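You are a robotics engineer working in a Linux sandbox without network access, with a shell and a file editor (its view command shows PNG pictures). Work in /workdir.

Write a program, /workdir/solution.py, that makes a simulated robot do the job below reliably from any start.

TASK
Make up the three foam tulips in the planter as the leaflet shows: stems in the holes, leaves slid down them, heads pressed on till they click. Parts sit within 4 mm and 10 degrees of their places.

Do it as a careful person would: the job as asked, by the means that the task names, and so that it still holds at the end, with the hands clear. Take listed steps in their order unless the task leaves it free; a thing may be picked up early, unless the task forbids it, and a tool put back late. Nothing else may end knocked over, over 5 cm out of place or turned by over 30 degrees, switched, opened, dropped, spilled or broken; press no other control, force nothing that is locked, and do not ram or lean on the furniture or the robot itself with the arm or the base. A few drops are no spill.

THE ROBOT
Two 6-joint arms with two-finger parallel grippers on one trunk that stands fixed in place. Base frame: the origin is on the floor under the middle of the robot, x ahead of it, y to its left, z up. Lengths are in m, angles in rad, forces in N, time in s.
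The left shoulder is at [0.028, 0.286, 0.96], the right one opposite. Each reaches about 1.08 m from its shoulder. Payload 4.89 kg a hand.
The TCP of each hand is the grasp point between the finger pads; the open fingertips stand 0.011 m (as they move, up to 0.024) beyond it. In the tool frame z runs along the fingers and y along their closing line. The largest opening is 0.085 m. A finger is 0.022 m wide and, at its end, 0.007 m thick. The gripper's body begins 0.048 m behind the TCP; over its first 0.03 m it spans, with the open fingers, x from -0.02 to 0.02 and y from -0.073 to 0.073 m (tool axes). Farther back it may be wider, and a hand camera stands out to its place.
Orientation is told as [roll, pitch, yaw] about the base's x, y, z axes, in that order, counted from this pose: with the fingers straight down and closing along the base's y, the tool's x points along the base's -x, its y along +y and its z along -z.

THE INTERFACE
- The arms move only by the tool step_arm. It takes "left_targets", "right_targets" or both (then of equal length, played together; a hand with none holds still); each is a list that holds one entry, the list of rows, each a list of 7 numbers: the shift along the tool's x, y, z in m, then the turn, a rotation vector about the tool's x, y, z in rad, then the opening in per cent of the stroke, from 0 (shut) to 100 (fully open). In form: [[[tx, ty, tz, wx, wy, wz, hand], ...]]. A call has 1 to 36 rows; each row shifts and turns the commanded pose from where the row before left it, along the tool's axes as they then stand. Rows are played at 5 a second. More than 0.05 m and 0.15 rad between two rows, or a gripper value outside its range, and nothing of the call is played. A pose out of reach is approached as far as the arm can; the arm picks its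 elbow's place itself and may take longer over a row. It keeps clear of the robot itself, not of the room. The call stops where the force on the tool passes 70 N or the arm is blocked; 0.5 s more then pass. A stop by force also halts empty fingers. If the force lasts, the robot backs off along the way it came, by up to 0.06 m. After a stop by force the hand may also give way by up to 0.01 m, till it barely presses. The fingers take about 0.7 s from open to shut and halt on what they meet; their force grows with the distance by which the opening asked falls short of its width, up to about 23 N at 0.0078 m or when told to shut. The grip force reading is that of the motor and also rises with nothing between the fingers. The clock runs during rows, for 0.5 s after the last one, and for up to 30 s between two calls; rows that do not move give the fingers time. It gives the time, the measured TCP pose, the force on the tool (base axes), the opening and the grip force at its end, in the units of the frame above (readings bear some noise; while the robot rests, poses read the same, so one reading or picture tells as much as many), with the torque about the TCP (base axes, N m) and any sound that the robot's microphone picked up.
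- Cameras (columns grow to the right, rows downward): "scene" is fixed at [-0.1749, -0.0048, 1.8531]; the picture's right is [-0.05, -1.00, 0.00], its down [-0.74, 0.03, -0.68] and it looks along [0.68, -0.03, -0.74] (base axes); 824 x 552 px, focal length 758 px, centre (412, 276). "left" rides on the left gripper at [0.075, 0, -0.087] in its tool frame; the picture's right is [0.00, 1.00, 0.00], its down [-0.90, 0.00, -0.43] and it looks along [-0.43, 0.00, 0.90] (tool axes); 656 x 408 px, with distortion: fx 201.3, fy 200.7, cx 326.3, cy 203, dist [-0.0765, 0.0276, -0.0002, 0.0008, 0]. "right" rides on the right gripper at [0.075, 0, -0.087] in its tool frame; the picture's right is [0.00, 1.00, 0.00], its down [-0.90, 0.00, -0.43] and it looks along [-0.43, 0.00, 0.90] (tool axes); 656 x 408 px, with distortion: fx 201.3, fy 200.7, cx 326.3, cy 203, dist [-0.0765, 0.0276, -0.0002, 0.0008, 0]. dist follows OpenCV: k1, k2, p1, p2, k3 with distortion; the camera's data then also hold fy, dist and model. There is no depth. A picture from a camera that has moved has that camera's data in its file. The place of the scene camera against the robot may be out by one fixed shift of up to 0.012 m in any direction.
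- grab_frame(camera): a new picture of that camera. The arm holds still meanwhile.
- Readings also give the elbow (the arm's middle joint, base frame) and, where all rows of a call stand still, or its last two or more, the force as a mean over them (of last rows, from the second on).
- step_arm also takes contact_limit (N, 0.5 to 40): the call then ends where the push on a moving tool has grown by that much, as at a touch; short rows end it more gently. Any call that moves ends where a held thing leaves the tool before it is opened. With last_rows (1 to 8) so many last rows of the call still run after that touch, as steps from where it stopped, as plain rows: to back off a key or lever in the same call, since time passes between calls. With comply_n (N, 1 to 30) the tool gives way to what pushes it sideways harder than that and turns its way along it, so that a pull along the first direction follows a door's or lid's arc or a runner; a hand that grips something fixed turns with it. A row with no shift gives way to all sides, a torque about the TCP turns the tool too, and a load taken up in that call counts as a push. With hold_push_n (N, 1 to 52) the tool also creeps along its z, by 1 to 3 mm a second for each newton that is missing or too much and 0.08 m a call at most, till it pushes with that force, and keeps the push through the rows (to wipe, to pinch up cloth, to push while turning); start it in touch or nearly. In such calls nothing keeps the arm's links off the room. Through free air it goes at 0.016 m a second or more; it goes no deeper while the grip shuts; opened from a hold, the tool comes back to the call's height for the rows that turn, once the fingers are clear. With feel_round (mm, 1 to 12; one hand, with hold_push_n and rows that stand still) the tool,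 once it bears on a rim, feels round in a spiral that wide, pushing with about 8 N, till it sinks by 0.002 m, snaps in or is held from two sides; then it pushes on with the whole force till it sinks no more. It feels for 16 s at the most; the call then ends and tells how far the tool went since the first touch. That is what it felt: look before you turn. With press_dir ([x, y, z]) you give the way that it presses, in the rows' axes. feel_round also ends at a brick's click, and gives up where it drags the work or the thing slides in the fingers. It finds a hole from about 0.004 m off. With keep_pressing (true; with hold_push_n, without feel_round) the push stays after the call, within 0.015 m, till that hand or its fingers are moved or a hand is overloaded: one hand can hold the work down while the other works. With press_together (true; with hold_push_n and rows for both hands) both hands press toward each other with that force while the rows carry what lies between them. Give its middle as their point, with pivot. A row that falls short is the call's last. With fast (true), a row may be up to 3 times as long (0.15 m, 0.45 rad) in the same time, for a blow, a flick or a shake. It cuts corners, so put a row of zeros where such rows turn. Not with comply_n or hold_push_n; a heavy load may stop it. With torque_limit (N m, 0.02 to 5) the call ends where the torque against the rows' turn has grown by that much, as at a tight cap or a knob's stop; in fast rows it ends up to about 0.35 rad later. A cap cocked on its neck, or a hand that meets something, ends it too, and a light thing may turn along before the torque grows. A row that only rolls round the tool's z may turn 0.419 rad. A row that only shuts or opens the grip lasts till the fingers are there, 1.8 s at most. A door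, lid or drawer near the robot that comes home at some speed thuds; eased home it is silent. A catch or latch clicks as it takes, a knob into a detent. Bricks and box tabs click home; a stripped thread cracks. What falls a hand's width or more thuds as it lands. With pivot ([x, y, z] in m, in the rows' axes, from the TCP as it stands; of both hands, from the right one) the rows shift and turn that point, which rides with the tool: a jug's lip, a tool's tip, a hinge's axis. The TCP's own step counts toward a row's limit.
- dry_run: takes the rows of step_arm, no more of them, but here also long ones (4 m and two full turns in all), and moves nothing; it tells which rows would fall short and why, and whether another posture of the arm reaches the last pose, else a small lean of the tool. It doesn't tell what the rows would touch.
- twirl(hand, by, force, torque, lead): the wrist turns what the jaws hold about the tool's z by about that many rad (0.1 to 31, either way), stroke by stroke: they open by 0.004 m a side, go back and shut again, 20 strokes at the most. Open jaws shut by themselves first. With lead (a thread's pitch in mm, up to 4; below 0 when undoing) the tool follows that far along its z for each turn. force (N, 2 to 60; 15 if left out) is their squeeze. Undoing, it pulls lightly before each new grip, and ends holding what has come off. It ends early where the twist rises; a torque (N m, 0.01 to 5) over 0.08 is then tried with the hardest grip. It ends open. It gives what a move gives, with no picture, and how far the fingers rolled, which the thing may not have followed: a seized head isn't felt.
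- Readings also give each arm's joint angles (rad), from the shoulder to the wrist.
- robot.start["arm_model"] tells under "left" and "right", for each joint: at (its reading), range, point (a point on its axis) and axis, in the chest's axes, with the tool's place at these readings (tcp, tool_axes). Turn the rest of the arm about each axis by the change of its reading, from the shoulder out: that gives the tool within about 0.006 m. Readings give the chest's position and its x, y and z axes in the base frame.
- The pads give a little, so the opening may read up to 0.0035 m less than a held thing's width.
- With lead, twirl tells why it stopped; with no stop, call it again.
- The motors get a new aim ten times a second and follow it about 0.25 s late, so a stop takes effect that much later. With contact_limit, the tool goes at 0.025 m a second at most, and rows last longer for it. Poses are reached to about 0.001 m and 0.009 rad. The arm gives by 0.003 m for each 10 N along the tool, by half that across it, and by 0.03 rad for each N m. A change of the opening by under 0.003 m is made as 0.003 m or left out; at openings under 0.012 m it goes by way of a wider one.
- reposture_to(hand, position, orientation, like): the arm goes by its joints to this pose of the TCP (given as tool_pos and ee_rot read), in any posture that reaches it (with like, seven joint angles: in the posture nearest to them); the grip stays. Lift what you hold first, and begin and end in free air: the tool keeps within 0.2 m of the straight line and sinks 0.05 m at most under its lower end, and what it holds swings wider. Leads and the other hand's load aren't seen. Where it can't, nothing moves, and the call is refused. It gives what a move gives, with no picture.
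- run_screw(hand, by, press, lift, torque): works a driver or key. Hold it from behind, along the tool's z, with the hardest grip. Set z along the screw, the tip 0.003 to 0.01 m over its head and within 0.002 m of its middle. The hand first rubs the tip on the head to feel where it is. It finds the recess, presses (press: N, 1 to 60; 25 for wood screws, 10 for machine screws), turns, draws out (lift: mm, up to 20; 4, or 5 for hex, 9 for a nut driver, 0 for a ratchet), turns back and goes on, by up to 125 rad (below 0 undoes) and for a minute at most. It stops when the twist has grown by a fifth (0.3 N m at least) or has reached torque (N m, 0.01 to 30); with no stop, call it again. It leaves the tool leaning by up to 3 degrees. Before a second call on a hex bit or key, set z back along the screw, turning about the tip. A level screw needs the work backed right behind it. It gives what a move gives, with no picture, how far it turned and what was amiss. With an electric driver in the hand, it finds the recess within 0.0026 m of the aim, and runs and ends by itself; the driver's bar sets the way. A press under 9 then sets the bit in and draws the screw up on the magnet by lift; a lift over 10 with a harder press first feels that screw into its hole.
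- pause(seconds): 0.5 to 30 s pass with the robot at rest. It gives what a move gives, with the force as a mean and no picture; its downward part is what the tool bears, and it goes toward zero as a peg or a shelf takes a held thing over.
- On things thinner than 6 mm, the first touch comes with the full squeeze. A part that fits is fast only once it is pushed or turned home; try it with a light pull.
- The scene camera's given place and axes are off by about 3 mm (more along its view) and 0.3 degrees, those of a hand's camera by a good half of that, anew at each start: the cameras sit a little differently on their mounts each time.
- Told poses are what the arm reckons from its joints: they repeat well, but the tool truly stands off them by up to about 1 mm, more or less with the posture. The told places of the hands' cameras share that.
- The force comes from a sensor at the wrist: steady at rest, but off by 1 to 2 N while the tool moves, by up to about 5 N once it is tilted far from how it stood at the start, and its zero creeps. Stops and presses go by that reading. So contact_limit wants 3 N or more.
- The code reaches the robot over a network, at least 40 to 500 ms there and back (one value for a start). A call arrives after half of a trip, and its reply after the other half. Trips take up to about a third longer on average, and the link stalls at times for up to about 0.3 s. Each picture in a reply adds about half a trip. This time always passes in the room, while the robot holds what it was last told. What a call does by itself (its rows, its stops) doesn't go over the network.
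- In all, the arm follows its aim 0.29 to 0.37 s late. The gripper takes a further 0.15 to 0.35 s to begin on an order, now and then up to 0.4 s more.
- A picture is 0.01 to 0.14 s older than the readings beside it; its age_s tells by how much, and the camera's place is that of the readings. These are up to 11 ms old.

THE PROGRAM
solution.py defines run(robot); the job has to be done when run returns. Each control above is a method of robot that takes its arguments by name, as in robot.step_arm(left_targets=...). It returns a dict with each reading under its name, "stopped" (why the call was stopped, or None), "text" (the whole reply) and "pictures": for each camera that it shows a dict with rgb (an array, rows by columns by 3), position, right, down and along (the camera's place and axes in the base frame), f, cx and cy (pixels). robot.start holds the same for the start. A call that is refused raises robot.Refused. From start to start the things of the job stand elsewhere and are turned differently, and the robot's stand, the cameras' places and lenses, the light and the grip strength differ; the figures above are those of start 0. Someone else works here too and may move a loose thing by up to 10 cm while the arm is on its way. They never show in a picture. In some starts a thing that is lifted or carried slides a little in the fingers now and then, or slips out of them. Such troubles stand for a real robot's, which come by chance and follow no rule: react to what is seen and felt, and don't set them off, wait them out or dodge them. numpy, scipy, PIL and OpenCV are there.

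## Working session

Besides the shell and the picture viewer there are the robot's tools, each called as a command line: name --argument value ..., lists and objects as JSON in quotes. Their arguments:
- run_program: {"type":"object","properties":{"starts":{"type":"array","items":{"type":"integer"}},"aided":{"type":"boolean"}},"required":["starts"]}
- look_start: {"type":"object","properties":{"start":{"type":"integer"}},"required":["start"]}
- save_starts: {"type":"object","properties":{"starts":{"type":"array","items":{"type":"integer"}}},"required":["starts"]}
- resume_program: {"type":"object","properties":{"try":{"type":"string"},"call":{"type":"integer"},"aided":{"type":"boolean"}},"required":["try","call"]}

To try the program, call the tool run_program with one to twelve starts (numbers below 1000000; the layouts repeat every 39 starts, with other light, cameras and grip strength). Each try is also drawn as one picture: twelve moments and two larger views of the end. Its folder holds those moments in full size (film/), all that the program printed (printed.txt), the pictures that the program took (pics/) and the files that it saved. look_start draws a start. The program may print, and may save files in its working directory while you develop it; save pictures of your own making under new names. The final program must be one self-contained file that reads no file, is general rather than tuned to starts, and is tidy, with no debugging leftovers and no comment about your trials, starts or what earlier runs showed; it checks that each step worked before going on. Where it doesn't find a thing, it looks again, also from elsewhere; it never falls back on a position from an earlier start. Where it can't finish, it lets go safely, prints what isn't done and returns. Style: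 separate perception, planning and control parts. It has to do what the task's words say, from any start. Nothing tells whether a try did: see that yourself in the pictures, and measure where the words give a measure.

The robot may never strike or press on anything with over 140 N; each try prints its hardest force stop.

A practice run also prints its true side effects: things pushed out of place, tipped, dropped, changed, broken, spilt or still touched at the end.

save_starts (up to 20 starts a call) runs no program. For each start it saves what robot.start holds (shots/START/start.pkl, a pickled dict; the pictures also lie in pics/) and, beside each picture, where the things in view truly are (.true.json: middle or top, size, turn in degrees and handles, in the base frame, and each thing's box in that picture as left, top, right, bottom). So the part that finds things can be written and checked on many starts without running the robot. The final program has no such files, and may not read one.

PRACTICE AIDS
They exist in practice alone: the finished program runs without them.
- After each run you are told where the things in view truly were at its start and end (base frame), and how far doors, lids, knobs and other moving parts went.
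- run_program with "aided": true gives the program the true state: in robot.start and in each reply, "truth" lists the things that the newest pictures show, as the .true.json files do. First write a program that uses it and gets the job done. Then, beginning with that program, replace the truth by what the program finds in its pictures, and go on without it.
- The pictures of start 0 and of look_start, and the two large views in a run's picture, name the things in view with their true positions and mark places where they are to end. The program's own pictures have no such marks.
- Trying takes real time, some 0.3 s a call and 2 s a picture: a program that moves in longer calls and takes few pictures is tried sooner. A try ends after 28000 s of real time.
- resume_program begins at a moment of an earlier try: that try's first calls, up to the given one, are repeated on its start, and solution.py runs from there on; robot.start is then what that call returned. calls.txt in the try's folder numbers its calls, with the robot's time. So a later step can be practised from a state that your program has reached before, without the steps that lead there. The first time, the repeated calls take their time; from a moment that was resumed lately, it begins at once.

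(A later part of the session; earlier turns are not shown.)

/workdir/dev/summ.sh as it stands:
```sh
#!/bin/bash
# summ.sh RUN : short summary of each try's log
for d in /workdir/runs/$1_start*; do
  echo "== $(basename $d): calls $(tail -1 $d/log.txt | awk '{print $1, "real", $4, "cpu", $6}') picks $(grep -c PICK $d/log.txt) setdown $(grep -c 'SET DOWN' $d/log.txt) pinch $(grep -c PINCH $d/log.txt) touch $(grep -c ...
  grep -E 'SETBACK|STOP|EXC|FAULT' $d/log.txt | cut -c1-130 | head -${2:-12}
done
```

run_program --starts '[175,177,185,186,187,188,189,190,191,192,193,194]' --aided true

```text
start 175: the program ran to its end; ended at 798 s after 356 calls; force stops 0; side effects: none; picture: runs/031_start175/film.png
truly, at the start (base frame, m): tulip planter middle [0.516, -0.63, 0.749], turned -84.0 degrees; tulip stem middle [0.413, -0.847, 0.796], turned -64.0 degrees; tulip stem middle [0.469, -0.82, 0.796], turned -64.0 degrees; tulip stem middle [0.524, -0.793, 0.796], turned -64.0 degrees; tulip leaf sleeve middle [0.709, -0.285, 0.757], turned 67.0 degrees; tulip leaf sleeve middle [0.609, -0.178, 0.757], turned 69.0 degrees; tulip leaf sleeve middle [0.501, -0.209, 0.757], turned -118.0 degrees; tulip head middle [0.465, -0.487, 0.75], turned -45.0 degrees; tulip head middle [0.39, -0.553, 0.75], turned -5.0 degrees; tulip head middle [0.396, -0.49, 0.75], turned 59.0 degrees; leaf board middle [0.476, -0.29, 0.733], turned -90.0 degrees; stem rack middle [0.467, -0.819, 0.736], turned -64.0 degrees
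truly, at the end (base frame, m): tulip planter middle [0.516, -0.63, 0.749], turned -84.0 degrees; tulip stem middle [0.516, -0.63, 0.818], turned -39.0 degrees; tulip stem middle [0.511, -0.58, 0.798], turned -41.0 degrees; tulip stem middle [0.522, -0.679, 0.798], turned -75.0 degrees; tulip leaf sleeve middle [0.521, -0.679, 0.813], turned 164.0 degrees; tulip leaf sleeve middle [0.516, -0.63, 0.813], turned -21.0 degrees; tulip leaf sleeve middle [0.51, -0.58, 0.813], turned 162.0 degrees; tulip head middle [0.511, -0.581, 0.884], turned -55.0 degrees; tulip head middle [0.517, -0.631, 0.904], turned -5.0 degrees; tulip head middle [0.523, -0.679, 0.884], turned 86.0 degrees
Setback: the white part is no longer where it was
The three tulips are made up.

start 177: the program ran to its end; ended at 875 s after 387 calls; force stops 0; side effects: none; picture: runs/031_start177/film.png
truly, at the start (base frame, m): tulip planter middle [0.621, 0.489, 0.749], turned 2.0 degrees; tulip stem middle [0.862, 0.474, 0.796], turned -13.0 degrees; tulip stem middle [0.877, 0.534, 0.796], turned -13.0 degrees; tulip stem middle [0.891, 0.595, 0.796], turned -13.0 degrees; tulip leaf sleeve middle [0.334, 0.555, 0.767], turned 7.0 degrees; tulip leaf sleeve middle [0.226, 0.513, 0.757], turned -67.0 degrees; tulip leaf sleeve middle [0.33, 0.364, 0.757], turned -172.0 degrees; tulip head middle [0.252, 0.622, 0.75], turned -138.0 degrees; tulip head middle [0.758, 0.453, 0.75], turned 64.0 degrees; tulip head middle [0.329, 0.645, 0.75], turned 26.0 degrees; leaf board middle [0.34, 0.476, 0.733], turned 0.0 degrees; flower board middle [0.445, 0.476, 0.73], turned 0.0 degrees; leaflet middle [0.587, 0.682, 0.853], turned 1.0 degrees
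truly, at the end (base frame, m): tulip planter middle [0.621, 0.489, 0.749], turned 2.0 degrees; tulip stem middle [0.672, 0.49, 0.798], turned -1.0 degrees; tulip stem middle [0.572, 0.487, 0.798], turned -14.0 degrees; tulip stem middle [0.622, 0.49, 0.818], turned -30.0 degrees; tulip leaf sleeve middle [0.571, 0.487, 0.813], turned -115.0 degrees; tulip leaf sleeve middle [0.671, 0.49, 0.813], turned -110.0 degrees; tulip leaf sleeve middle [0.621, 0.489, 0.813], turned 64.0 degrees; tulip head middle [0.572, 0.487, 0.884], turned 154.0 degrees; tulip head middle [0.622, 0.491, 0.904], turned 98.0 degrees; tulip head middle [0.673, 0.49, 0.884], turned -38.0 degrees
The three tulips are made up.

start 185: the program ran to its end; ended at 1360 s after 515 calls; force stops 0; side effects: head pink on the floor; picture: runs/031_start185/film.png
truly, at the start (base frame, m): tulip planter middle [0.742, -0.165, 0.749], turned 45.0 degrees; tulip stem middle [0.843, -0.344, 0.796], turned -36.0 degrees; tulip stem middle [0.879, -0.293, 0.796], turned -36.0 degrees; tulip stem middle [0.915, -0.243, 0.796], turned -36.0 degrees; tulip leaf sleeve middle [0.511, 0.0, 0.767], turned -131.0 degrees; tulip leaf sleeve middle [0.654, 0.129, 0.733], turned -43.0 degrees; tulip leaf sleeve middle [0.665, 0.168, 0.757], turned 159.0 degrees; tulip head middle [0.639, -0.041, 0.76], turned -59.0 degrees; tulip head middle [0.43, 0.091, 0.75], turned 118.0 degrees; tulip head middle [0.509, 0.103, 0.75], turned 118.0 degrees; stem rack middle [0.877, -0.293, 0.736], turned -36.0 degrees; leaf board middle [0.577, 0.025, 0.733], turned -45.0 degrees; leaflet middle [0.892, -0.006, 0.853], turned -46.0 degrees; flower board middle [0.658, -0.069, 0.73], turned -55.0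 degrees
truly, at the end (base frame, m): tulip planter middle [0.742, -0.165, 0.749], turned 45.0 degrees; tulip stem middle [0.708, -0.2, 0.798], turned -25.0 degrees; tulip stem middle [0.777, -0.13, 0.798], turned -19.0 degrees; tulip stem middle [0.742, -0.166, 0.818], turned -21.0 degrees; tulip leaf sleeve middle [0.742, -0.165, 0.813], turned -73.0 degrees; tulip leaf sleeve middle [0.778, -0.13, 0.813], turned -70.0 degrees; tulip leaf sleeve middle [0.707, -0.2, 0.813], turned 112.0 degrees; tulip head middle [0.682, -0.029, 0.017], turned 150.0 degrees; tulip head middle [0.43, 0.091, 0.75], turned 118.0 degrees; tulip head middle [0.509, 0.103, 0.75], turned 118.0 degrees
Setback: the planter may have been moved
Setback: the pink part does not show in its place
Setback: no pink part is to be seen
Setback: no pink part is to be seen
Setback: no pink part is to be seen
Setback: no pink part is to be seen
Setback: no pink part is to be seen
Setback: no pink part is to be seen
Setback: no pink part is to be seen
Setback: no pink part is to be seen
Setback: no pink part is to be seen
Setback: no pink part is to be seen
Stopping: no more progress is being made
Not done: the pink head of tulip 1 is not fitted; the white head of tulip 3 is not fitted; the yellow head of tulip 2 is not fitted.

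start 186: the program ran to its end; ended at 1410 s after 474 calls; force stops 0; side effects: leaves is still touched; picture: runs/031_start186/film.png
truly, at the start (base frame, m): tulip planter middle [0.855, -0.263, 0.749], turned -145.0 degrees; tulip stem middle [0.884, -0.395, 0.796], turned -56.0 degrees; tulip stem middle [0.935, -0.361, 0.796], turned -56.0 degrees; tulip stem middle [0.987, -0.326, 0.796], turned -56.0 degrees; tulip leaf sleeve middle [0.685, 0.097, 0.757], turned -153.0 degrees; tulip leaf sleeve middle [0.558, 0.162, 0.757], turned 90.0 degrees; tulip leaf sleeve middle [0.715, -0.221, 0.757], turned -81.0 degrees; tulip head middle [0.784, -0.178, 0.75], turned -63.0 degrees; tulip head middle [0.756, -0.102, 0.75], turned -68.0 degrees; tulip head middle [0.68, -0.156, 0.75], turned -61.0 degrees; leaf board middle [0.577, 0.026, 0.733], turned -45.0 degrees; flower board middle [0.651, -0.049, 0.73], turned -45.0 degrees
truly, at the end (base frame, m): tulip planter middle [0.856, -0.264, 0.749], turned -145.0 degrees; tulip stem middle [0.896, -0.236, 0.798], turned -40.0 degrees; tulip stem middle [0.816, -0.293, 0.798], turned -46.0 degrees; tulip stem middle [0.853, -0.265, 0.818], turned -32.0 degrees; tulip leaf sleeve middle [0.685, 0.1, 0.757], turned -146.0 degrees; tulip leaf sleeve middle [0.105, -0.664, 1.431], turned -99.0 degrees; tulip leaf sleeve middle [0.753, -0.253, 0.729], turned -132.0 degrees; tulip head middle [0.784, -0.178, 0.75], turned -63.0 degrees; tulip head middle [0.756, -0.102, 0.75], turned -68.0 degrees; tulip head middle [0.68, -0.156, 0.75], turned -61.0 degrees
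Setback: the leaf part does not show in its place
Setback: the leaf part does not show in its place
Setback: the leaf part does not show in its place
Setback: the leaf part is not in the hand
Setback: something is in the way of the leaf part
Setback: something is in the way of the leaf part
Setback: something is in the way of the leaf part
Setback: something is in the way of the leaf part
Setback: something is in the way of the leaf part
Setback: something is in the way of the leaf part
Setback: something is in the way of the leaf part
Setback: something is in the way of the leaf part
Setback: something is in the way of the leaf part
Stopping: no more progress is being made
Not done: the leaf of tulip 1 is not fitted; the leaf of tulip 3 is not fitted; the leaf of tulip 2 is not fitted; the pink head of tulip 1 is not fitted; the white head of tulip 3 is not fitted; the yellow head of tulip 2 is not fitted.

start 187: the program ran to its end; ended at 560 s after 262 calls; force stops 0; side effects: none; picture: runs/031_start187/film.png
truly, at the start (base frame, m): tulip planter middle [0.821, -0.236, 0.749], turned -137.0 degrees; tulip stem middle [0.905, -0.344, 0.796], turned -42.0 degrees; tulip stem middle [0.947, -0.297, 0.796], turned -42.0 degrees; tulip stem middle [0.988, -0.251, 0.796], turned -42.0 degrees; tulip leaf sleeve middle [0.467, 0.018, 0.767], turned 86.0 degrees; tulip leaf sleeve middle [0.56, 0.184, 0.757], turned 42.0 degrees; tulip leaf sleeve middle [0.449, 0.173, 0.757], turned 26.0 degrees; tulip head middle [0.652, 0.201, 0.75], turned 167.0 degrees; tulip head middle [0.658, -0.078, 0.75], turned -123.0 degrees; tulip head middle [0.763, -0.12, 0.75], turned -62.0 degrees; leaf board middle [0.542, 0.061, 0.733], turned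 -45.0 degrees; flower board middle [0.616, -0.013, 0.73], turned -45.0 degrees; leaflet middle [0.876, 0.028, 0.853], turned -45.0 degrees; stem rack middle [0.945, -0.297, 0.736], turned -42.0 degrees
truly, at the end (base frame, m): tulip planter middle [0.821, -0.236, 0.749], turned -137.0 degrees; tulip stem middle [0.859, -0.202, 0.798], turned -37.0 degrees; tulip stem middle [0.784, -0.269, 0.798], turned -32.0 degrees; tulip stem middle [0.821, -0.237, 0.818], turned -35.0 degrees; tulip leaf sleeve middle [0.858, -0.202, 0.813], turned 106.0 degrees; tulip leaf sleeve middle [0.821, -0.236, 0.813], turned -71.0 degrees; tulip leaf sleeve middle [0.784, -0.27, 0.813], turned 108.0 degrees; tulip head middle [0.859, -0.203, 0.884], turned 139.0 degrees; tulip head middle [0.82, -0.237, 0.904], turned -158.0 degrees; tulip head middle [0.783, -0.268, 0.884], turned -78.0 degrees
The three tulips are made up.

start 188: the program ran to its end; ended at 645 s after 280 calls; force stops 0; side effects: none; picture: runs/031_start188/film.png
truly, at the start (base frame, m): tulip planter middle [0.762, -0.25, 0.749], turned -162.0 degrees; tulip stem middle [0.834, -0.379, 0.796], turned -70.0 degrees; tulip stem middle [0.893, -0.358, 0.796], turned -70.0 degrees; tulip stem middle [0.951, -0.336, 0.796], turned -70.0 degrees; tulip leaf sleeve middle [0.681, -0.189, 0.757], turned -145.0 degrees; tulip leaf sleeve middle [0.644, 0.184, 0.757], turned -3.0 degrees; tulip leaf sleeve middle [0.506, 0.038, 0.767], turned 71.0 degrees; tulip head middle [0.64, -0.101, 0.75], turned 86.0 degrees; tulip head middle [0.389, 0.059, 0.75], turned -172.0 degrees; tulip head middle [0.529, 0.158, 0.75], turned 130.0 degrees; leaf board middle [0.497, 0.012, 0.733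], turned -45.0 degrees; flower board middle [0.581, -0.049, 0.73], turned -45.0 degrees; stem rack middle [0.891, -0.356, 0.736], turned -70.0 degrees; leaflet middle [0.84, -0.004, 0.853], turned -45.0 degrees
truly, at the end (base frame, m): tulip planter middle [0.762, -0.25, 0.749], turned -162.0 degrees; tulip stem middle [0.81, -0.235, 0.798], turned -64.0 degrees; tulip stem middle [0.715, -0.266, 0.798], turned -64.0 degrees; tulip stem middle [0.761, -0.249, 0.818], turned -55.0 degrees; tulip leaf sleeve middle [0.714, -0.266, 0.813], turned 85.0 degrees; tulip leaf sleeve middle [0.81, -0.234, 0.813], turned -95.0 degrees; tulip leaf sleeve middle [0.762, -0.25, 0.813], turned 80.0 degrees; tulip head middle [0.81, -0.236, 0.884], turned 72.0 degrees; tulip head middle [0.761, -0.248, 0.904], turned 151.0 degrees; tulip head middle [0.715, -0.267, 0.884], turned 96.0 degrees
The three tulips are made up.

start 189: the program ran to its end; ended at 686 s after 282 calls; force stops 0; side effects: none; picture: runs/031_start189/film.png
truly, at the start (base frame, m): tulip planter middle [0.717, -0.133, 0.749], turned -45.0 degrees; tulip stem middle [0.847, -0.406, 0.796], turned -42.0 degrees; tulip stem middle [0.889, -0.36, 0.796], turned -42.0 degrees; tulip stem middle [0.93, -0.314, 0.796], turned -42.0 degrees; tulip leaf sleeve middle [0.634, -0.208, 0.757], turned -114.0 degrees; tulip leaf sleeve middle [0.515, 0.168, 0.757], turned 78.0 degrees; tulip leaf sleeve middle [0.618, 0.17, 0.757], turned 9.0 degrees; tulip head middle [0.368, 0.076, 0.75], turned 122.0 degrees; tulip head middle [0.82, -0.298, 0.75], turned 36.0 degrees; tulip head middle [0.748, -0.272, 0.75], turned 146.0 degrees; leaf board middle [0.506, 0.026, 0.733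], turned -45.0 degrees; flower board middle [0.581, -0.049, 0.73], turned -45.0 degrees; leaflet middle [0.849, -0.019, 0.853], turned -46.0 degrees; stem rack middle [0.887, -0.36, 0.736], turned -42.0 degrees
truly, at the end (base frame, m): tulip planter middle [0.717, -0.133, 0.749], turned -45.0 degrees; tulip stem middle [0.752, -0.168, 0.798], turned -18.0 degrees; tulip stem middle [0.682, -0.097, 0.798], turned -13.0 degrees; tulip stem middle [0.716, -0.132, 0.818], turned -29.0 degrees; tulip leaf sleeve middle [0.716, -0.133, 0.813], turned -163.0 degrees; tulip leaf sleeve middle [0.681, -0.097, 0.813], turned 18.0 degrees; tulip leaf sleeve middle [0.752, -0.168, 0.813], turned 16.0 degrees; tulip head middle [0.683, -0.097, 0.884], turned 88.0 degrees; tulip head middle [0.714, -0.132, 0.904], turned 57.0 degrees; tulip head middle [0.752, -0.167, 0.884], turned 151.0 degrees
The three tulips are made up.

start 190: the program ran to its end; ended at 722 s after 290 calls; force stops 0; side effects: none; picture: runs/031_start190/film.png
truly, at the start (base frame, m): tulip planter middle [0.709, -0.183, 0.749], turned 135.0 degrees; tulip stem middle [0.785, -0.401, 0.796], turned -15.0 degrees; tulip stem middle [0.801, -0.341, 0.796], turned -15.0 degrees; tulip stem middle [0.816, -0.281, 0.796], turned -15.0 degrees; tulip leaf sleeve middle [0.407, 0.068, 0.757], turned 58.0 degrees; tulip leaf sleeve middle [0.517, 0.129, 0.757], turned 20.0 degrees; tulip leaf sleeve middle [0.474, -0.035, 0.767], turned -115.0 degrees; tulip head middle [0.649, -0.25, 0.75], turned 27.0 degrees; tulip head middle [0.615, -0.067, 0.76], turned -141.0 degrees; tulip head middle [0.583, -0.208, 0.75], turned -102.0 degrees; leaf board middle [0.471,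 -0.01, 0.733], turned -45.0 degrees; stem rack middle [0.799, -0.342, 0.736], turned -15.0 degrees; flower board middle [0.55, -0.077, 0.73], turned -51.0 degrees; leaflet middle [0.834, -0.07, 0.853], turned -46.0 degrees
truly, at the end (base frame, m): tulip planter middle [0.709, -0.183, 0.749], turned 135.0 degrees; tulip stem middle [0.708, -0.184, 0.818], turned 0.0 degrees; tulip stem middle [0.673, -0.147, 0.798], turned -2.0 degrees; tulip stem middle [0.745, -0.218, 0.798], turned 3.0 degrees; tulip leaf sleeve middle [0.709, -0.183, 0.813], turned 24.0 degrees; tulip leaf sleeve middle [0.745, -0.218, 0.813], turned 20.0 degrees; tulip leaf sleeve middle [0.674, -0.147, 0.813], turned -158.0 degrees; tulip head middle [0.745, -0.217, 0.884], turned 30.0 degrees; tulip head middle [0.708, -0.184, 0.904], turned -153.0 degrees; tulip head middle [0.672, -0.147, 0.884], turned -102.0 degrees
The three tulips are made up.

start 191: the program ran to its end; ended at 621 s after 282 calls; force stops 0; side effects: none; picture: runs/031_start191/film.png
truly, at the start (base frame, m): tulip planter middle [0.755, -0.093, 0.749], turned -53.0 degrees; tulip stem middle [0.896, -0.35, 0.796], turned -25.0 degrees; tulip stem middle [0.922, -0.294, 0.796], turned -25.0 degrees; tulip stem middle [0.948, -0.237, 0.796], turned -25.0 degrees; tulip leaf sleeve middle [0.468, 0.103, 0.757], turned 29.0 degrees; tulip leaf sleeve middle [0.608, 0.089, 0.767], turned 84.0 degrees; tulip leaf sleeve middle [0.558, 0.21, 0.757], turned -8.0 degrees; tulip head middle [0.726, -0.251, 0.75], turned 126.0 degrees; tulip head middle [0.656, -0.132, 0.75], turned -2.0 degrees; tulip head middle [0.579, -0.041, 0.76], turned 72.0 degrees; leaf board middle [0.555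, 0.067, 0.733], turned -43.0 degrees; leaflet middle [0.873, 0.037, 0.853], turned -45.0 degrees; flower board middle [0.609, -0.032, 0.73], turned -50.0 degrees; stem rack middle [0.92, -0.294, 0.736], turned -25.0 degrees
truly, at the end (base frame, m): tulip planter middle [0.755, -0.093, 0.749], turned -53.0 degrees; tulip stem middle [0.724, -0.053, 0.798], turned -5.0 degrees; tulip stem middle [0.784, -0.133, 0.798], turned -15.0 degrees; tulip stem middle [0.755, -0.093, 0.818], turned -6.0 degrees; tulip leaf sleeve middle [0.754, -0.093, 0.813], turned 8.0 degrees; tulip leaf sleeve middle [0.784, -0.133, 0.813], turned 11.0 degrees; tulip leaf sleeve middle [0.724, -0.053, 0.813], turned 12.0 degrees; tulip head middle [0.724, -0.053, 0.884], turned 143.0 degrees; tulip head middle [0.756, -0.093, 0.904], turned -56.0 degrees; tulip head middle [0.782, -0.133, 0.884], turned 63.0 degrees
The three tulips are made up.

start 192: the program ran to its end; ended at 986 s after 406 calls; force stops 0; side effects: none; picture: runs/031_start192/film.png
truly, at the start (base frame, m): tulip planter middle [0.71, -0.143, 0.749], turned 133.0 degrees; tulip stem middle [0.817, -0.374, 0.796], turned -70.0 degrees; tulip stem middle [0.875, -0.352, 0.796], turned -70.0 degrees; tulip stem middle [0.934, -0.331, 0.796], turned -70.0 degrees; tulip leaf sleeve middle [0.612, 0.176, 0.757], turned -138.0 degrees; tulip leaf sleeve middle [0.444, 0.102, 0.757], turned -138.0 degrees; tulip leaf sleeve middle [0.515, 0.161, 0.757], turned 157.0 degrees; tulip head middle [0.579, -0.164, 0.75], turned -143.0 degrees; tulip head middle [0.769, -0.274, 0.75], turned 152.0 degrees; tulip head middle [0.649, -0.222, 0.75], turned -159.0 degrees; leaf board middle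 [0.506, 0.026, 0.733], turned -45.0 degrees; flower board middle [0.581, -0.049, 0.73], turned -45.0 degrees; leaflet middle [0.841, -0.008, 0.853], turned -45.0 degrees; stem rack middle [0.874, -0.351, 0.736], turned -70.0 degrees
truly, at the end (base frame, m): tulip planter middle [0.71, -0.143, 0.749], turned 133.0 degrees; tulip stem middle [0.675, -0.106, 0.798], turned -48.0 degrees; tulip stem middle [0.744, -0.18, 0.798], turned -60.0 degrees; tulip stem middle [0.711, -0.144, 0.818], turned -57.0 degrees; tulip leaf sleeve middle [0.744, -0.179, 0.813], turned -165.0 degrees; tulip leaf sleeve middle [0.676, -0.106, 0.813], turned -161.0 degrees; tulip leaf sleeve middle [0.71, -0.143, 0.814], turned 20.0 degrees; tulip head middle [0.745, -0.181, 0.884], turned -152.0 degrees; tulip head middle [0.713, -0.145, 0.904], turned -176.0 degrees; tulip head middle [0.674, -0.106, 0.884], turned -154.0 degrees
The three tulips are made up.

start 193: the program ran to its end; ended at 678 s after 293 calls; force stops 0; side effects: none; picture: runs/031_start193/film.png
truly, at the start (base frame, m): tulip planter middle [0.833, -0.223, 0.749], turned -142.0 degrees; tulip stem middle [0.876, -0.351, 0.796], turned -41.0 degrees; tulip stem middle [0.917, -0.304, 0.796], turned -41.0 degrees; tulip stem middle [0.957, -0.257, 0.796], turned -41.0 degrees; tulip leaf sleeve middle [0.731, -0.172, 0.757], turned -174.0 degrees; tulip leaf sleeve middle [0.699, 0.209, 0.757], turned 130.0 degrees; tulip leaf sleeve middle [0.657, 0.142, 0.757], turned -64.0 degrees; tulip head middle [0.76, -0.093, 0.75], turned -108.0 degrees; tulip head middle [0.647, -0.034, 0.76], turned -82.0 degrees; tulip head middle [0.464, 0.104, 0.75], turned -39.0 degrees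; leaf board middle [0.577, 0.025, 0.733], turned -45.0 degrees; stem rack middle [0.915, -0.304, 0.736], turned -41.0 degrees; flower board middle [0.651, -0.054, 0.73], turned -38.0 degrees
truly, at the end (base frame, m): tulip planter middle [0.833, -0.223, 0.749], turned -142.0 degrees; tulip stem middle [0.872, -0.192, 0.798], turned -32.0 degrees; tulip stem middle [0.794, -0.253, 0.798], turned -30.0 degrees; tulip stem middle [0.833, -0.223, 0.818], turned -45.0 degrees; tulip leaf sleeve middle [0.794, -0.253, 0.813], turned 99.0 degrees; tulip leaf sleeve middle [0.872, -0.192, 0.813], turned -84.0 degrees; tulip leaf sleeve middle [0.833, -0.223, 0.813], turned -82.0 degrees; tulip head middle [0.873, -0.192, 0.884], turned -115.0 degrees; tulip head middle [0.834, -0.224, 0.904], turned -112.0 degrees; tulip head middle [0.795, -0.254, 0.884], turned -68.0 degrees
The three tulips are made up.

start 194: the program ran to its end; ended at 979 s after 365 calls; force stops 0; side effects: none; picture: runs/031_start194/film.png
truly, at the start (base frame, m): tulip planter middle [0.75, -0.251, 0.749], turned 94.0 degrees; tulip stem middle [0.818, -0.397, 0.796], turned -58.0 degrees; tulip stem middle [0.87, -0.364, 0.796], turned -58.0 degrees; tulip stem middle [0.923, -0.331, 0.796], turned -58.0 degrees; tulip leaf sleeve middle [0.418, 0.002, 0.757], turned -78.0 degrees; tulip leaf sleeve middle [0.429, 0.101, 0.757], turned -72.0 degrees; tulip leaf sleeve middle [0.538, 0.087, 0.767], turned -146.0 degrees; tulip head middle [0.5, 0.153, 0.75], turned -26.0 degrees; tulip head middle [0.554, -0.091, 0.76], turned 22.0 degrees; tulip head middle [0.625, -0.186, 0.75], turned 120.0 degrees; leaf board middle [0.506, 0.026, 0.733], turned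 -45.0 degrees; flower board middle [0.587, -0.07, 0.73], turned -57.0 degrees; leaflet middle [0.825, -0.002, 0.853], turned -47.0 degrees
truly, at the end (base frame, m): tulip planter middle [0.75, -0.251, 0.749], turned 94.0 degrees; tulip stem middle [0.753, -0.3, 0.798], turned -45.0 degrees; tulip stem middle [0.747, -0.201, 0.798], turned -45.0 degrees; tulip stem middle [0.75, -0.25, 0.818], turned -54.0 degrees; tulip leaf sleeve middle [0.747, -0.201, 0.813], turned 157.0 degrees; tulip leaf sleeve middle [0.75, -0.251, 0.813], turned -26.0 degrees; tulip leaf sleeve middle [0.754, -0.3, 0.813], turned 156.0 degrees; tulip head middle [0.752, -0.299, 0.884], turned -71.0 degrees; tulip head middle [0.749, -0.249, 0.904], turned 37.0 degrees; tulip head middle [0.748, -0.202, 0.884], turned 112.0 degrees
Setback: the pink part is no longer where it was
Setback: a move was stopped in row 5 (right hand): the held thing left the tool
Setback: a move was stopped in row 5 (right hand): the held thing left the tool
Setback: the pink part is not in the hand
The three tulips are made up.
```

```bash
cd /workdir && dev/summ.sh 031 2>&1 | head -120; ls runs | tail -20
```

```text
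== 031_start175: calls 356 real 1129.44 cpu 84.76 picks 11 setdown 1 pinch 1 touch 4 enter 9 thud 1 | The three tulips are made up.
247 p65 SETBACK the white part is no longer where it was 
== 031_start177: calls 387 real 1231.20 cpu 104.41 picks 11 setdown 2 pinch 0 touch 7 enter 9 thud 0 | The three tulips are made up.
== 031_start185: calls 515 real 1776.50 cpu 231.42 picks 9 setdown 2 pinch 0 touch 0 enter 9 thud 1 | Not done: the pink head of tulip 1 is not fitted; the white head of tulip 3 is not fitted; the yello
255 p76 SETBACK the planter may have been moved 
307 p91 SETBACK the pink part does not show in its place 
328 p100 SETBACK no pink part is to be seen 
349 p109 SETBACK no pink part is to be seen 
370 p118 SETBACK no pink part is to be seen 
390 p127 SETBACK no pink part is to be seen 
411 p136 SETBACK no pink part is to be seen 
432 p145 SETBACK no pink part is to be seen 
452 p154 SETBACK no pink part is to be seen 
473 p163 SETBACK no pink part is to be seen 
494 p172 SETBACK no pink part is to be seen 
514 p181 SETBACK no pink part is to be seen 
== 031_start186: calls 474 real 2290.07 cpu 321.36 picks 13 setdown 0 pinch 0 touch 0 enter 9 thud 0 | Not done: the leaf of tulip 1 is not fitted; the leaf of tulip 3 is not fitted; the leaf of tulip 2 
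130 p34 SETBACK the leaf part does not show in its place 
165 p47 SETBACK the leaf part does not show in its place 
200 p60 SETBACK the leaf part does not show in its place 
215 p67 SETBACK the leaf part is not in the hand 
241 p77 SETBACK something is in the way of the leaf part 
268 p87 SETBACK something is in the way of the leaf part 
295 p97 SETBACK something is in the way of the leaf part 
321 p107 SETBACK something is in the way of the leaf part 
348 p117 SETBACK something is in the way of the leaf part 
379 p129 SETBACK something is in the way of the leaf part 
409 p141 SETBACK something is in the way of the leaf part 
440 p153 SETBACK something is in the way of the leaf part 
== 031_start187: calls 262 real 827.09 cpu 42.26 picks 9 setdown 0 pinch 0 touch 3 enter 9 thud 0 | The three tulips are made up.
== 031_start188: calls 280 real 965.87 cpu 48.00 picks 9 setdown 0 pinch 0 touch 5 enter 9 thud 1 | The three tulips are made up.
== 031_start189: calls 282 real 928.92 cpu 51.46 picks 9 setdown 0 pinch 0 touch 5 enter 9 thud 0 | The three tulips are made up.
== 031_start190: calls 290 real 1063.26 cpu 53.59 picks 9 setdown 0 pinch 0 touch 5 enter 9 thud 0 | The three tulips are made up.
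== 031_start191: calls 282 real 862.67 cpu 49.51 picks 9 setdown 0 pinch 0 touch 5 enter 9 thud 0 | The three tulips are made up.
== 031_start192: calls 406 real 1324.17 cpu 68.57 picks 9 setdown 0 pinch 0 touch 13 enter 9 thud 0 | The three tulips are made up.
== 031_start193: calls 293 real 939.76 cpu 45.97 picks 9 setdown 0 pinch 2 touch 4 enter 11 thud 0 | The three tulips are made up.
== 031_start194: calls 365 real 1294.38 cpu 86.80 picks 12 setdown 1 pinch 0 touch 3 enter 9 thud 0 | The three tulips are made up.
198 p56 SETBACK the pink part is no longer where it was 
233 p68 SETBACK a move was stopped in row 5 (right hand): the held thing left the tool 
234 p68 SETBACK a move was stopped in row 5 (right hand): the held thing left the tool 
238 p69 SETBACK the pink part is not in the hand 
029_start178
029_start179
029_start180
029_start181
029_start182
029_start183
029_start184
030_start175
031_start175
031_start177
031_start185
031_start186
031_start187
031_start188
031_start189
031_start190
031_start191
031_start192
031_start193
031_start194
```

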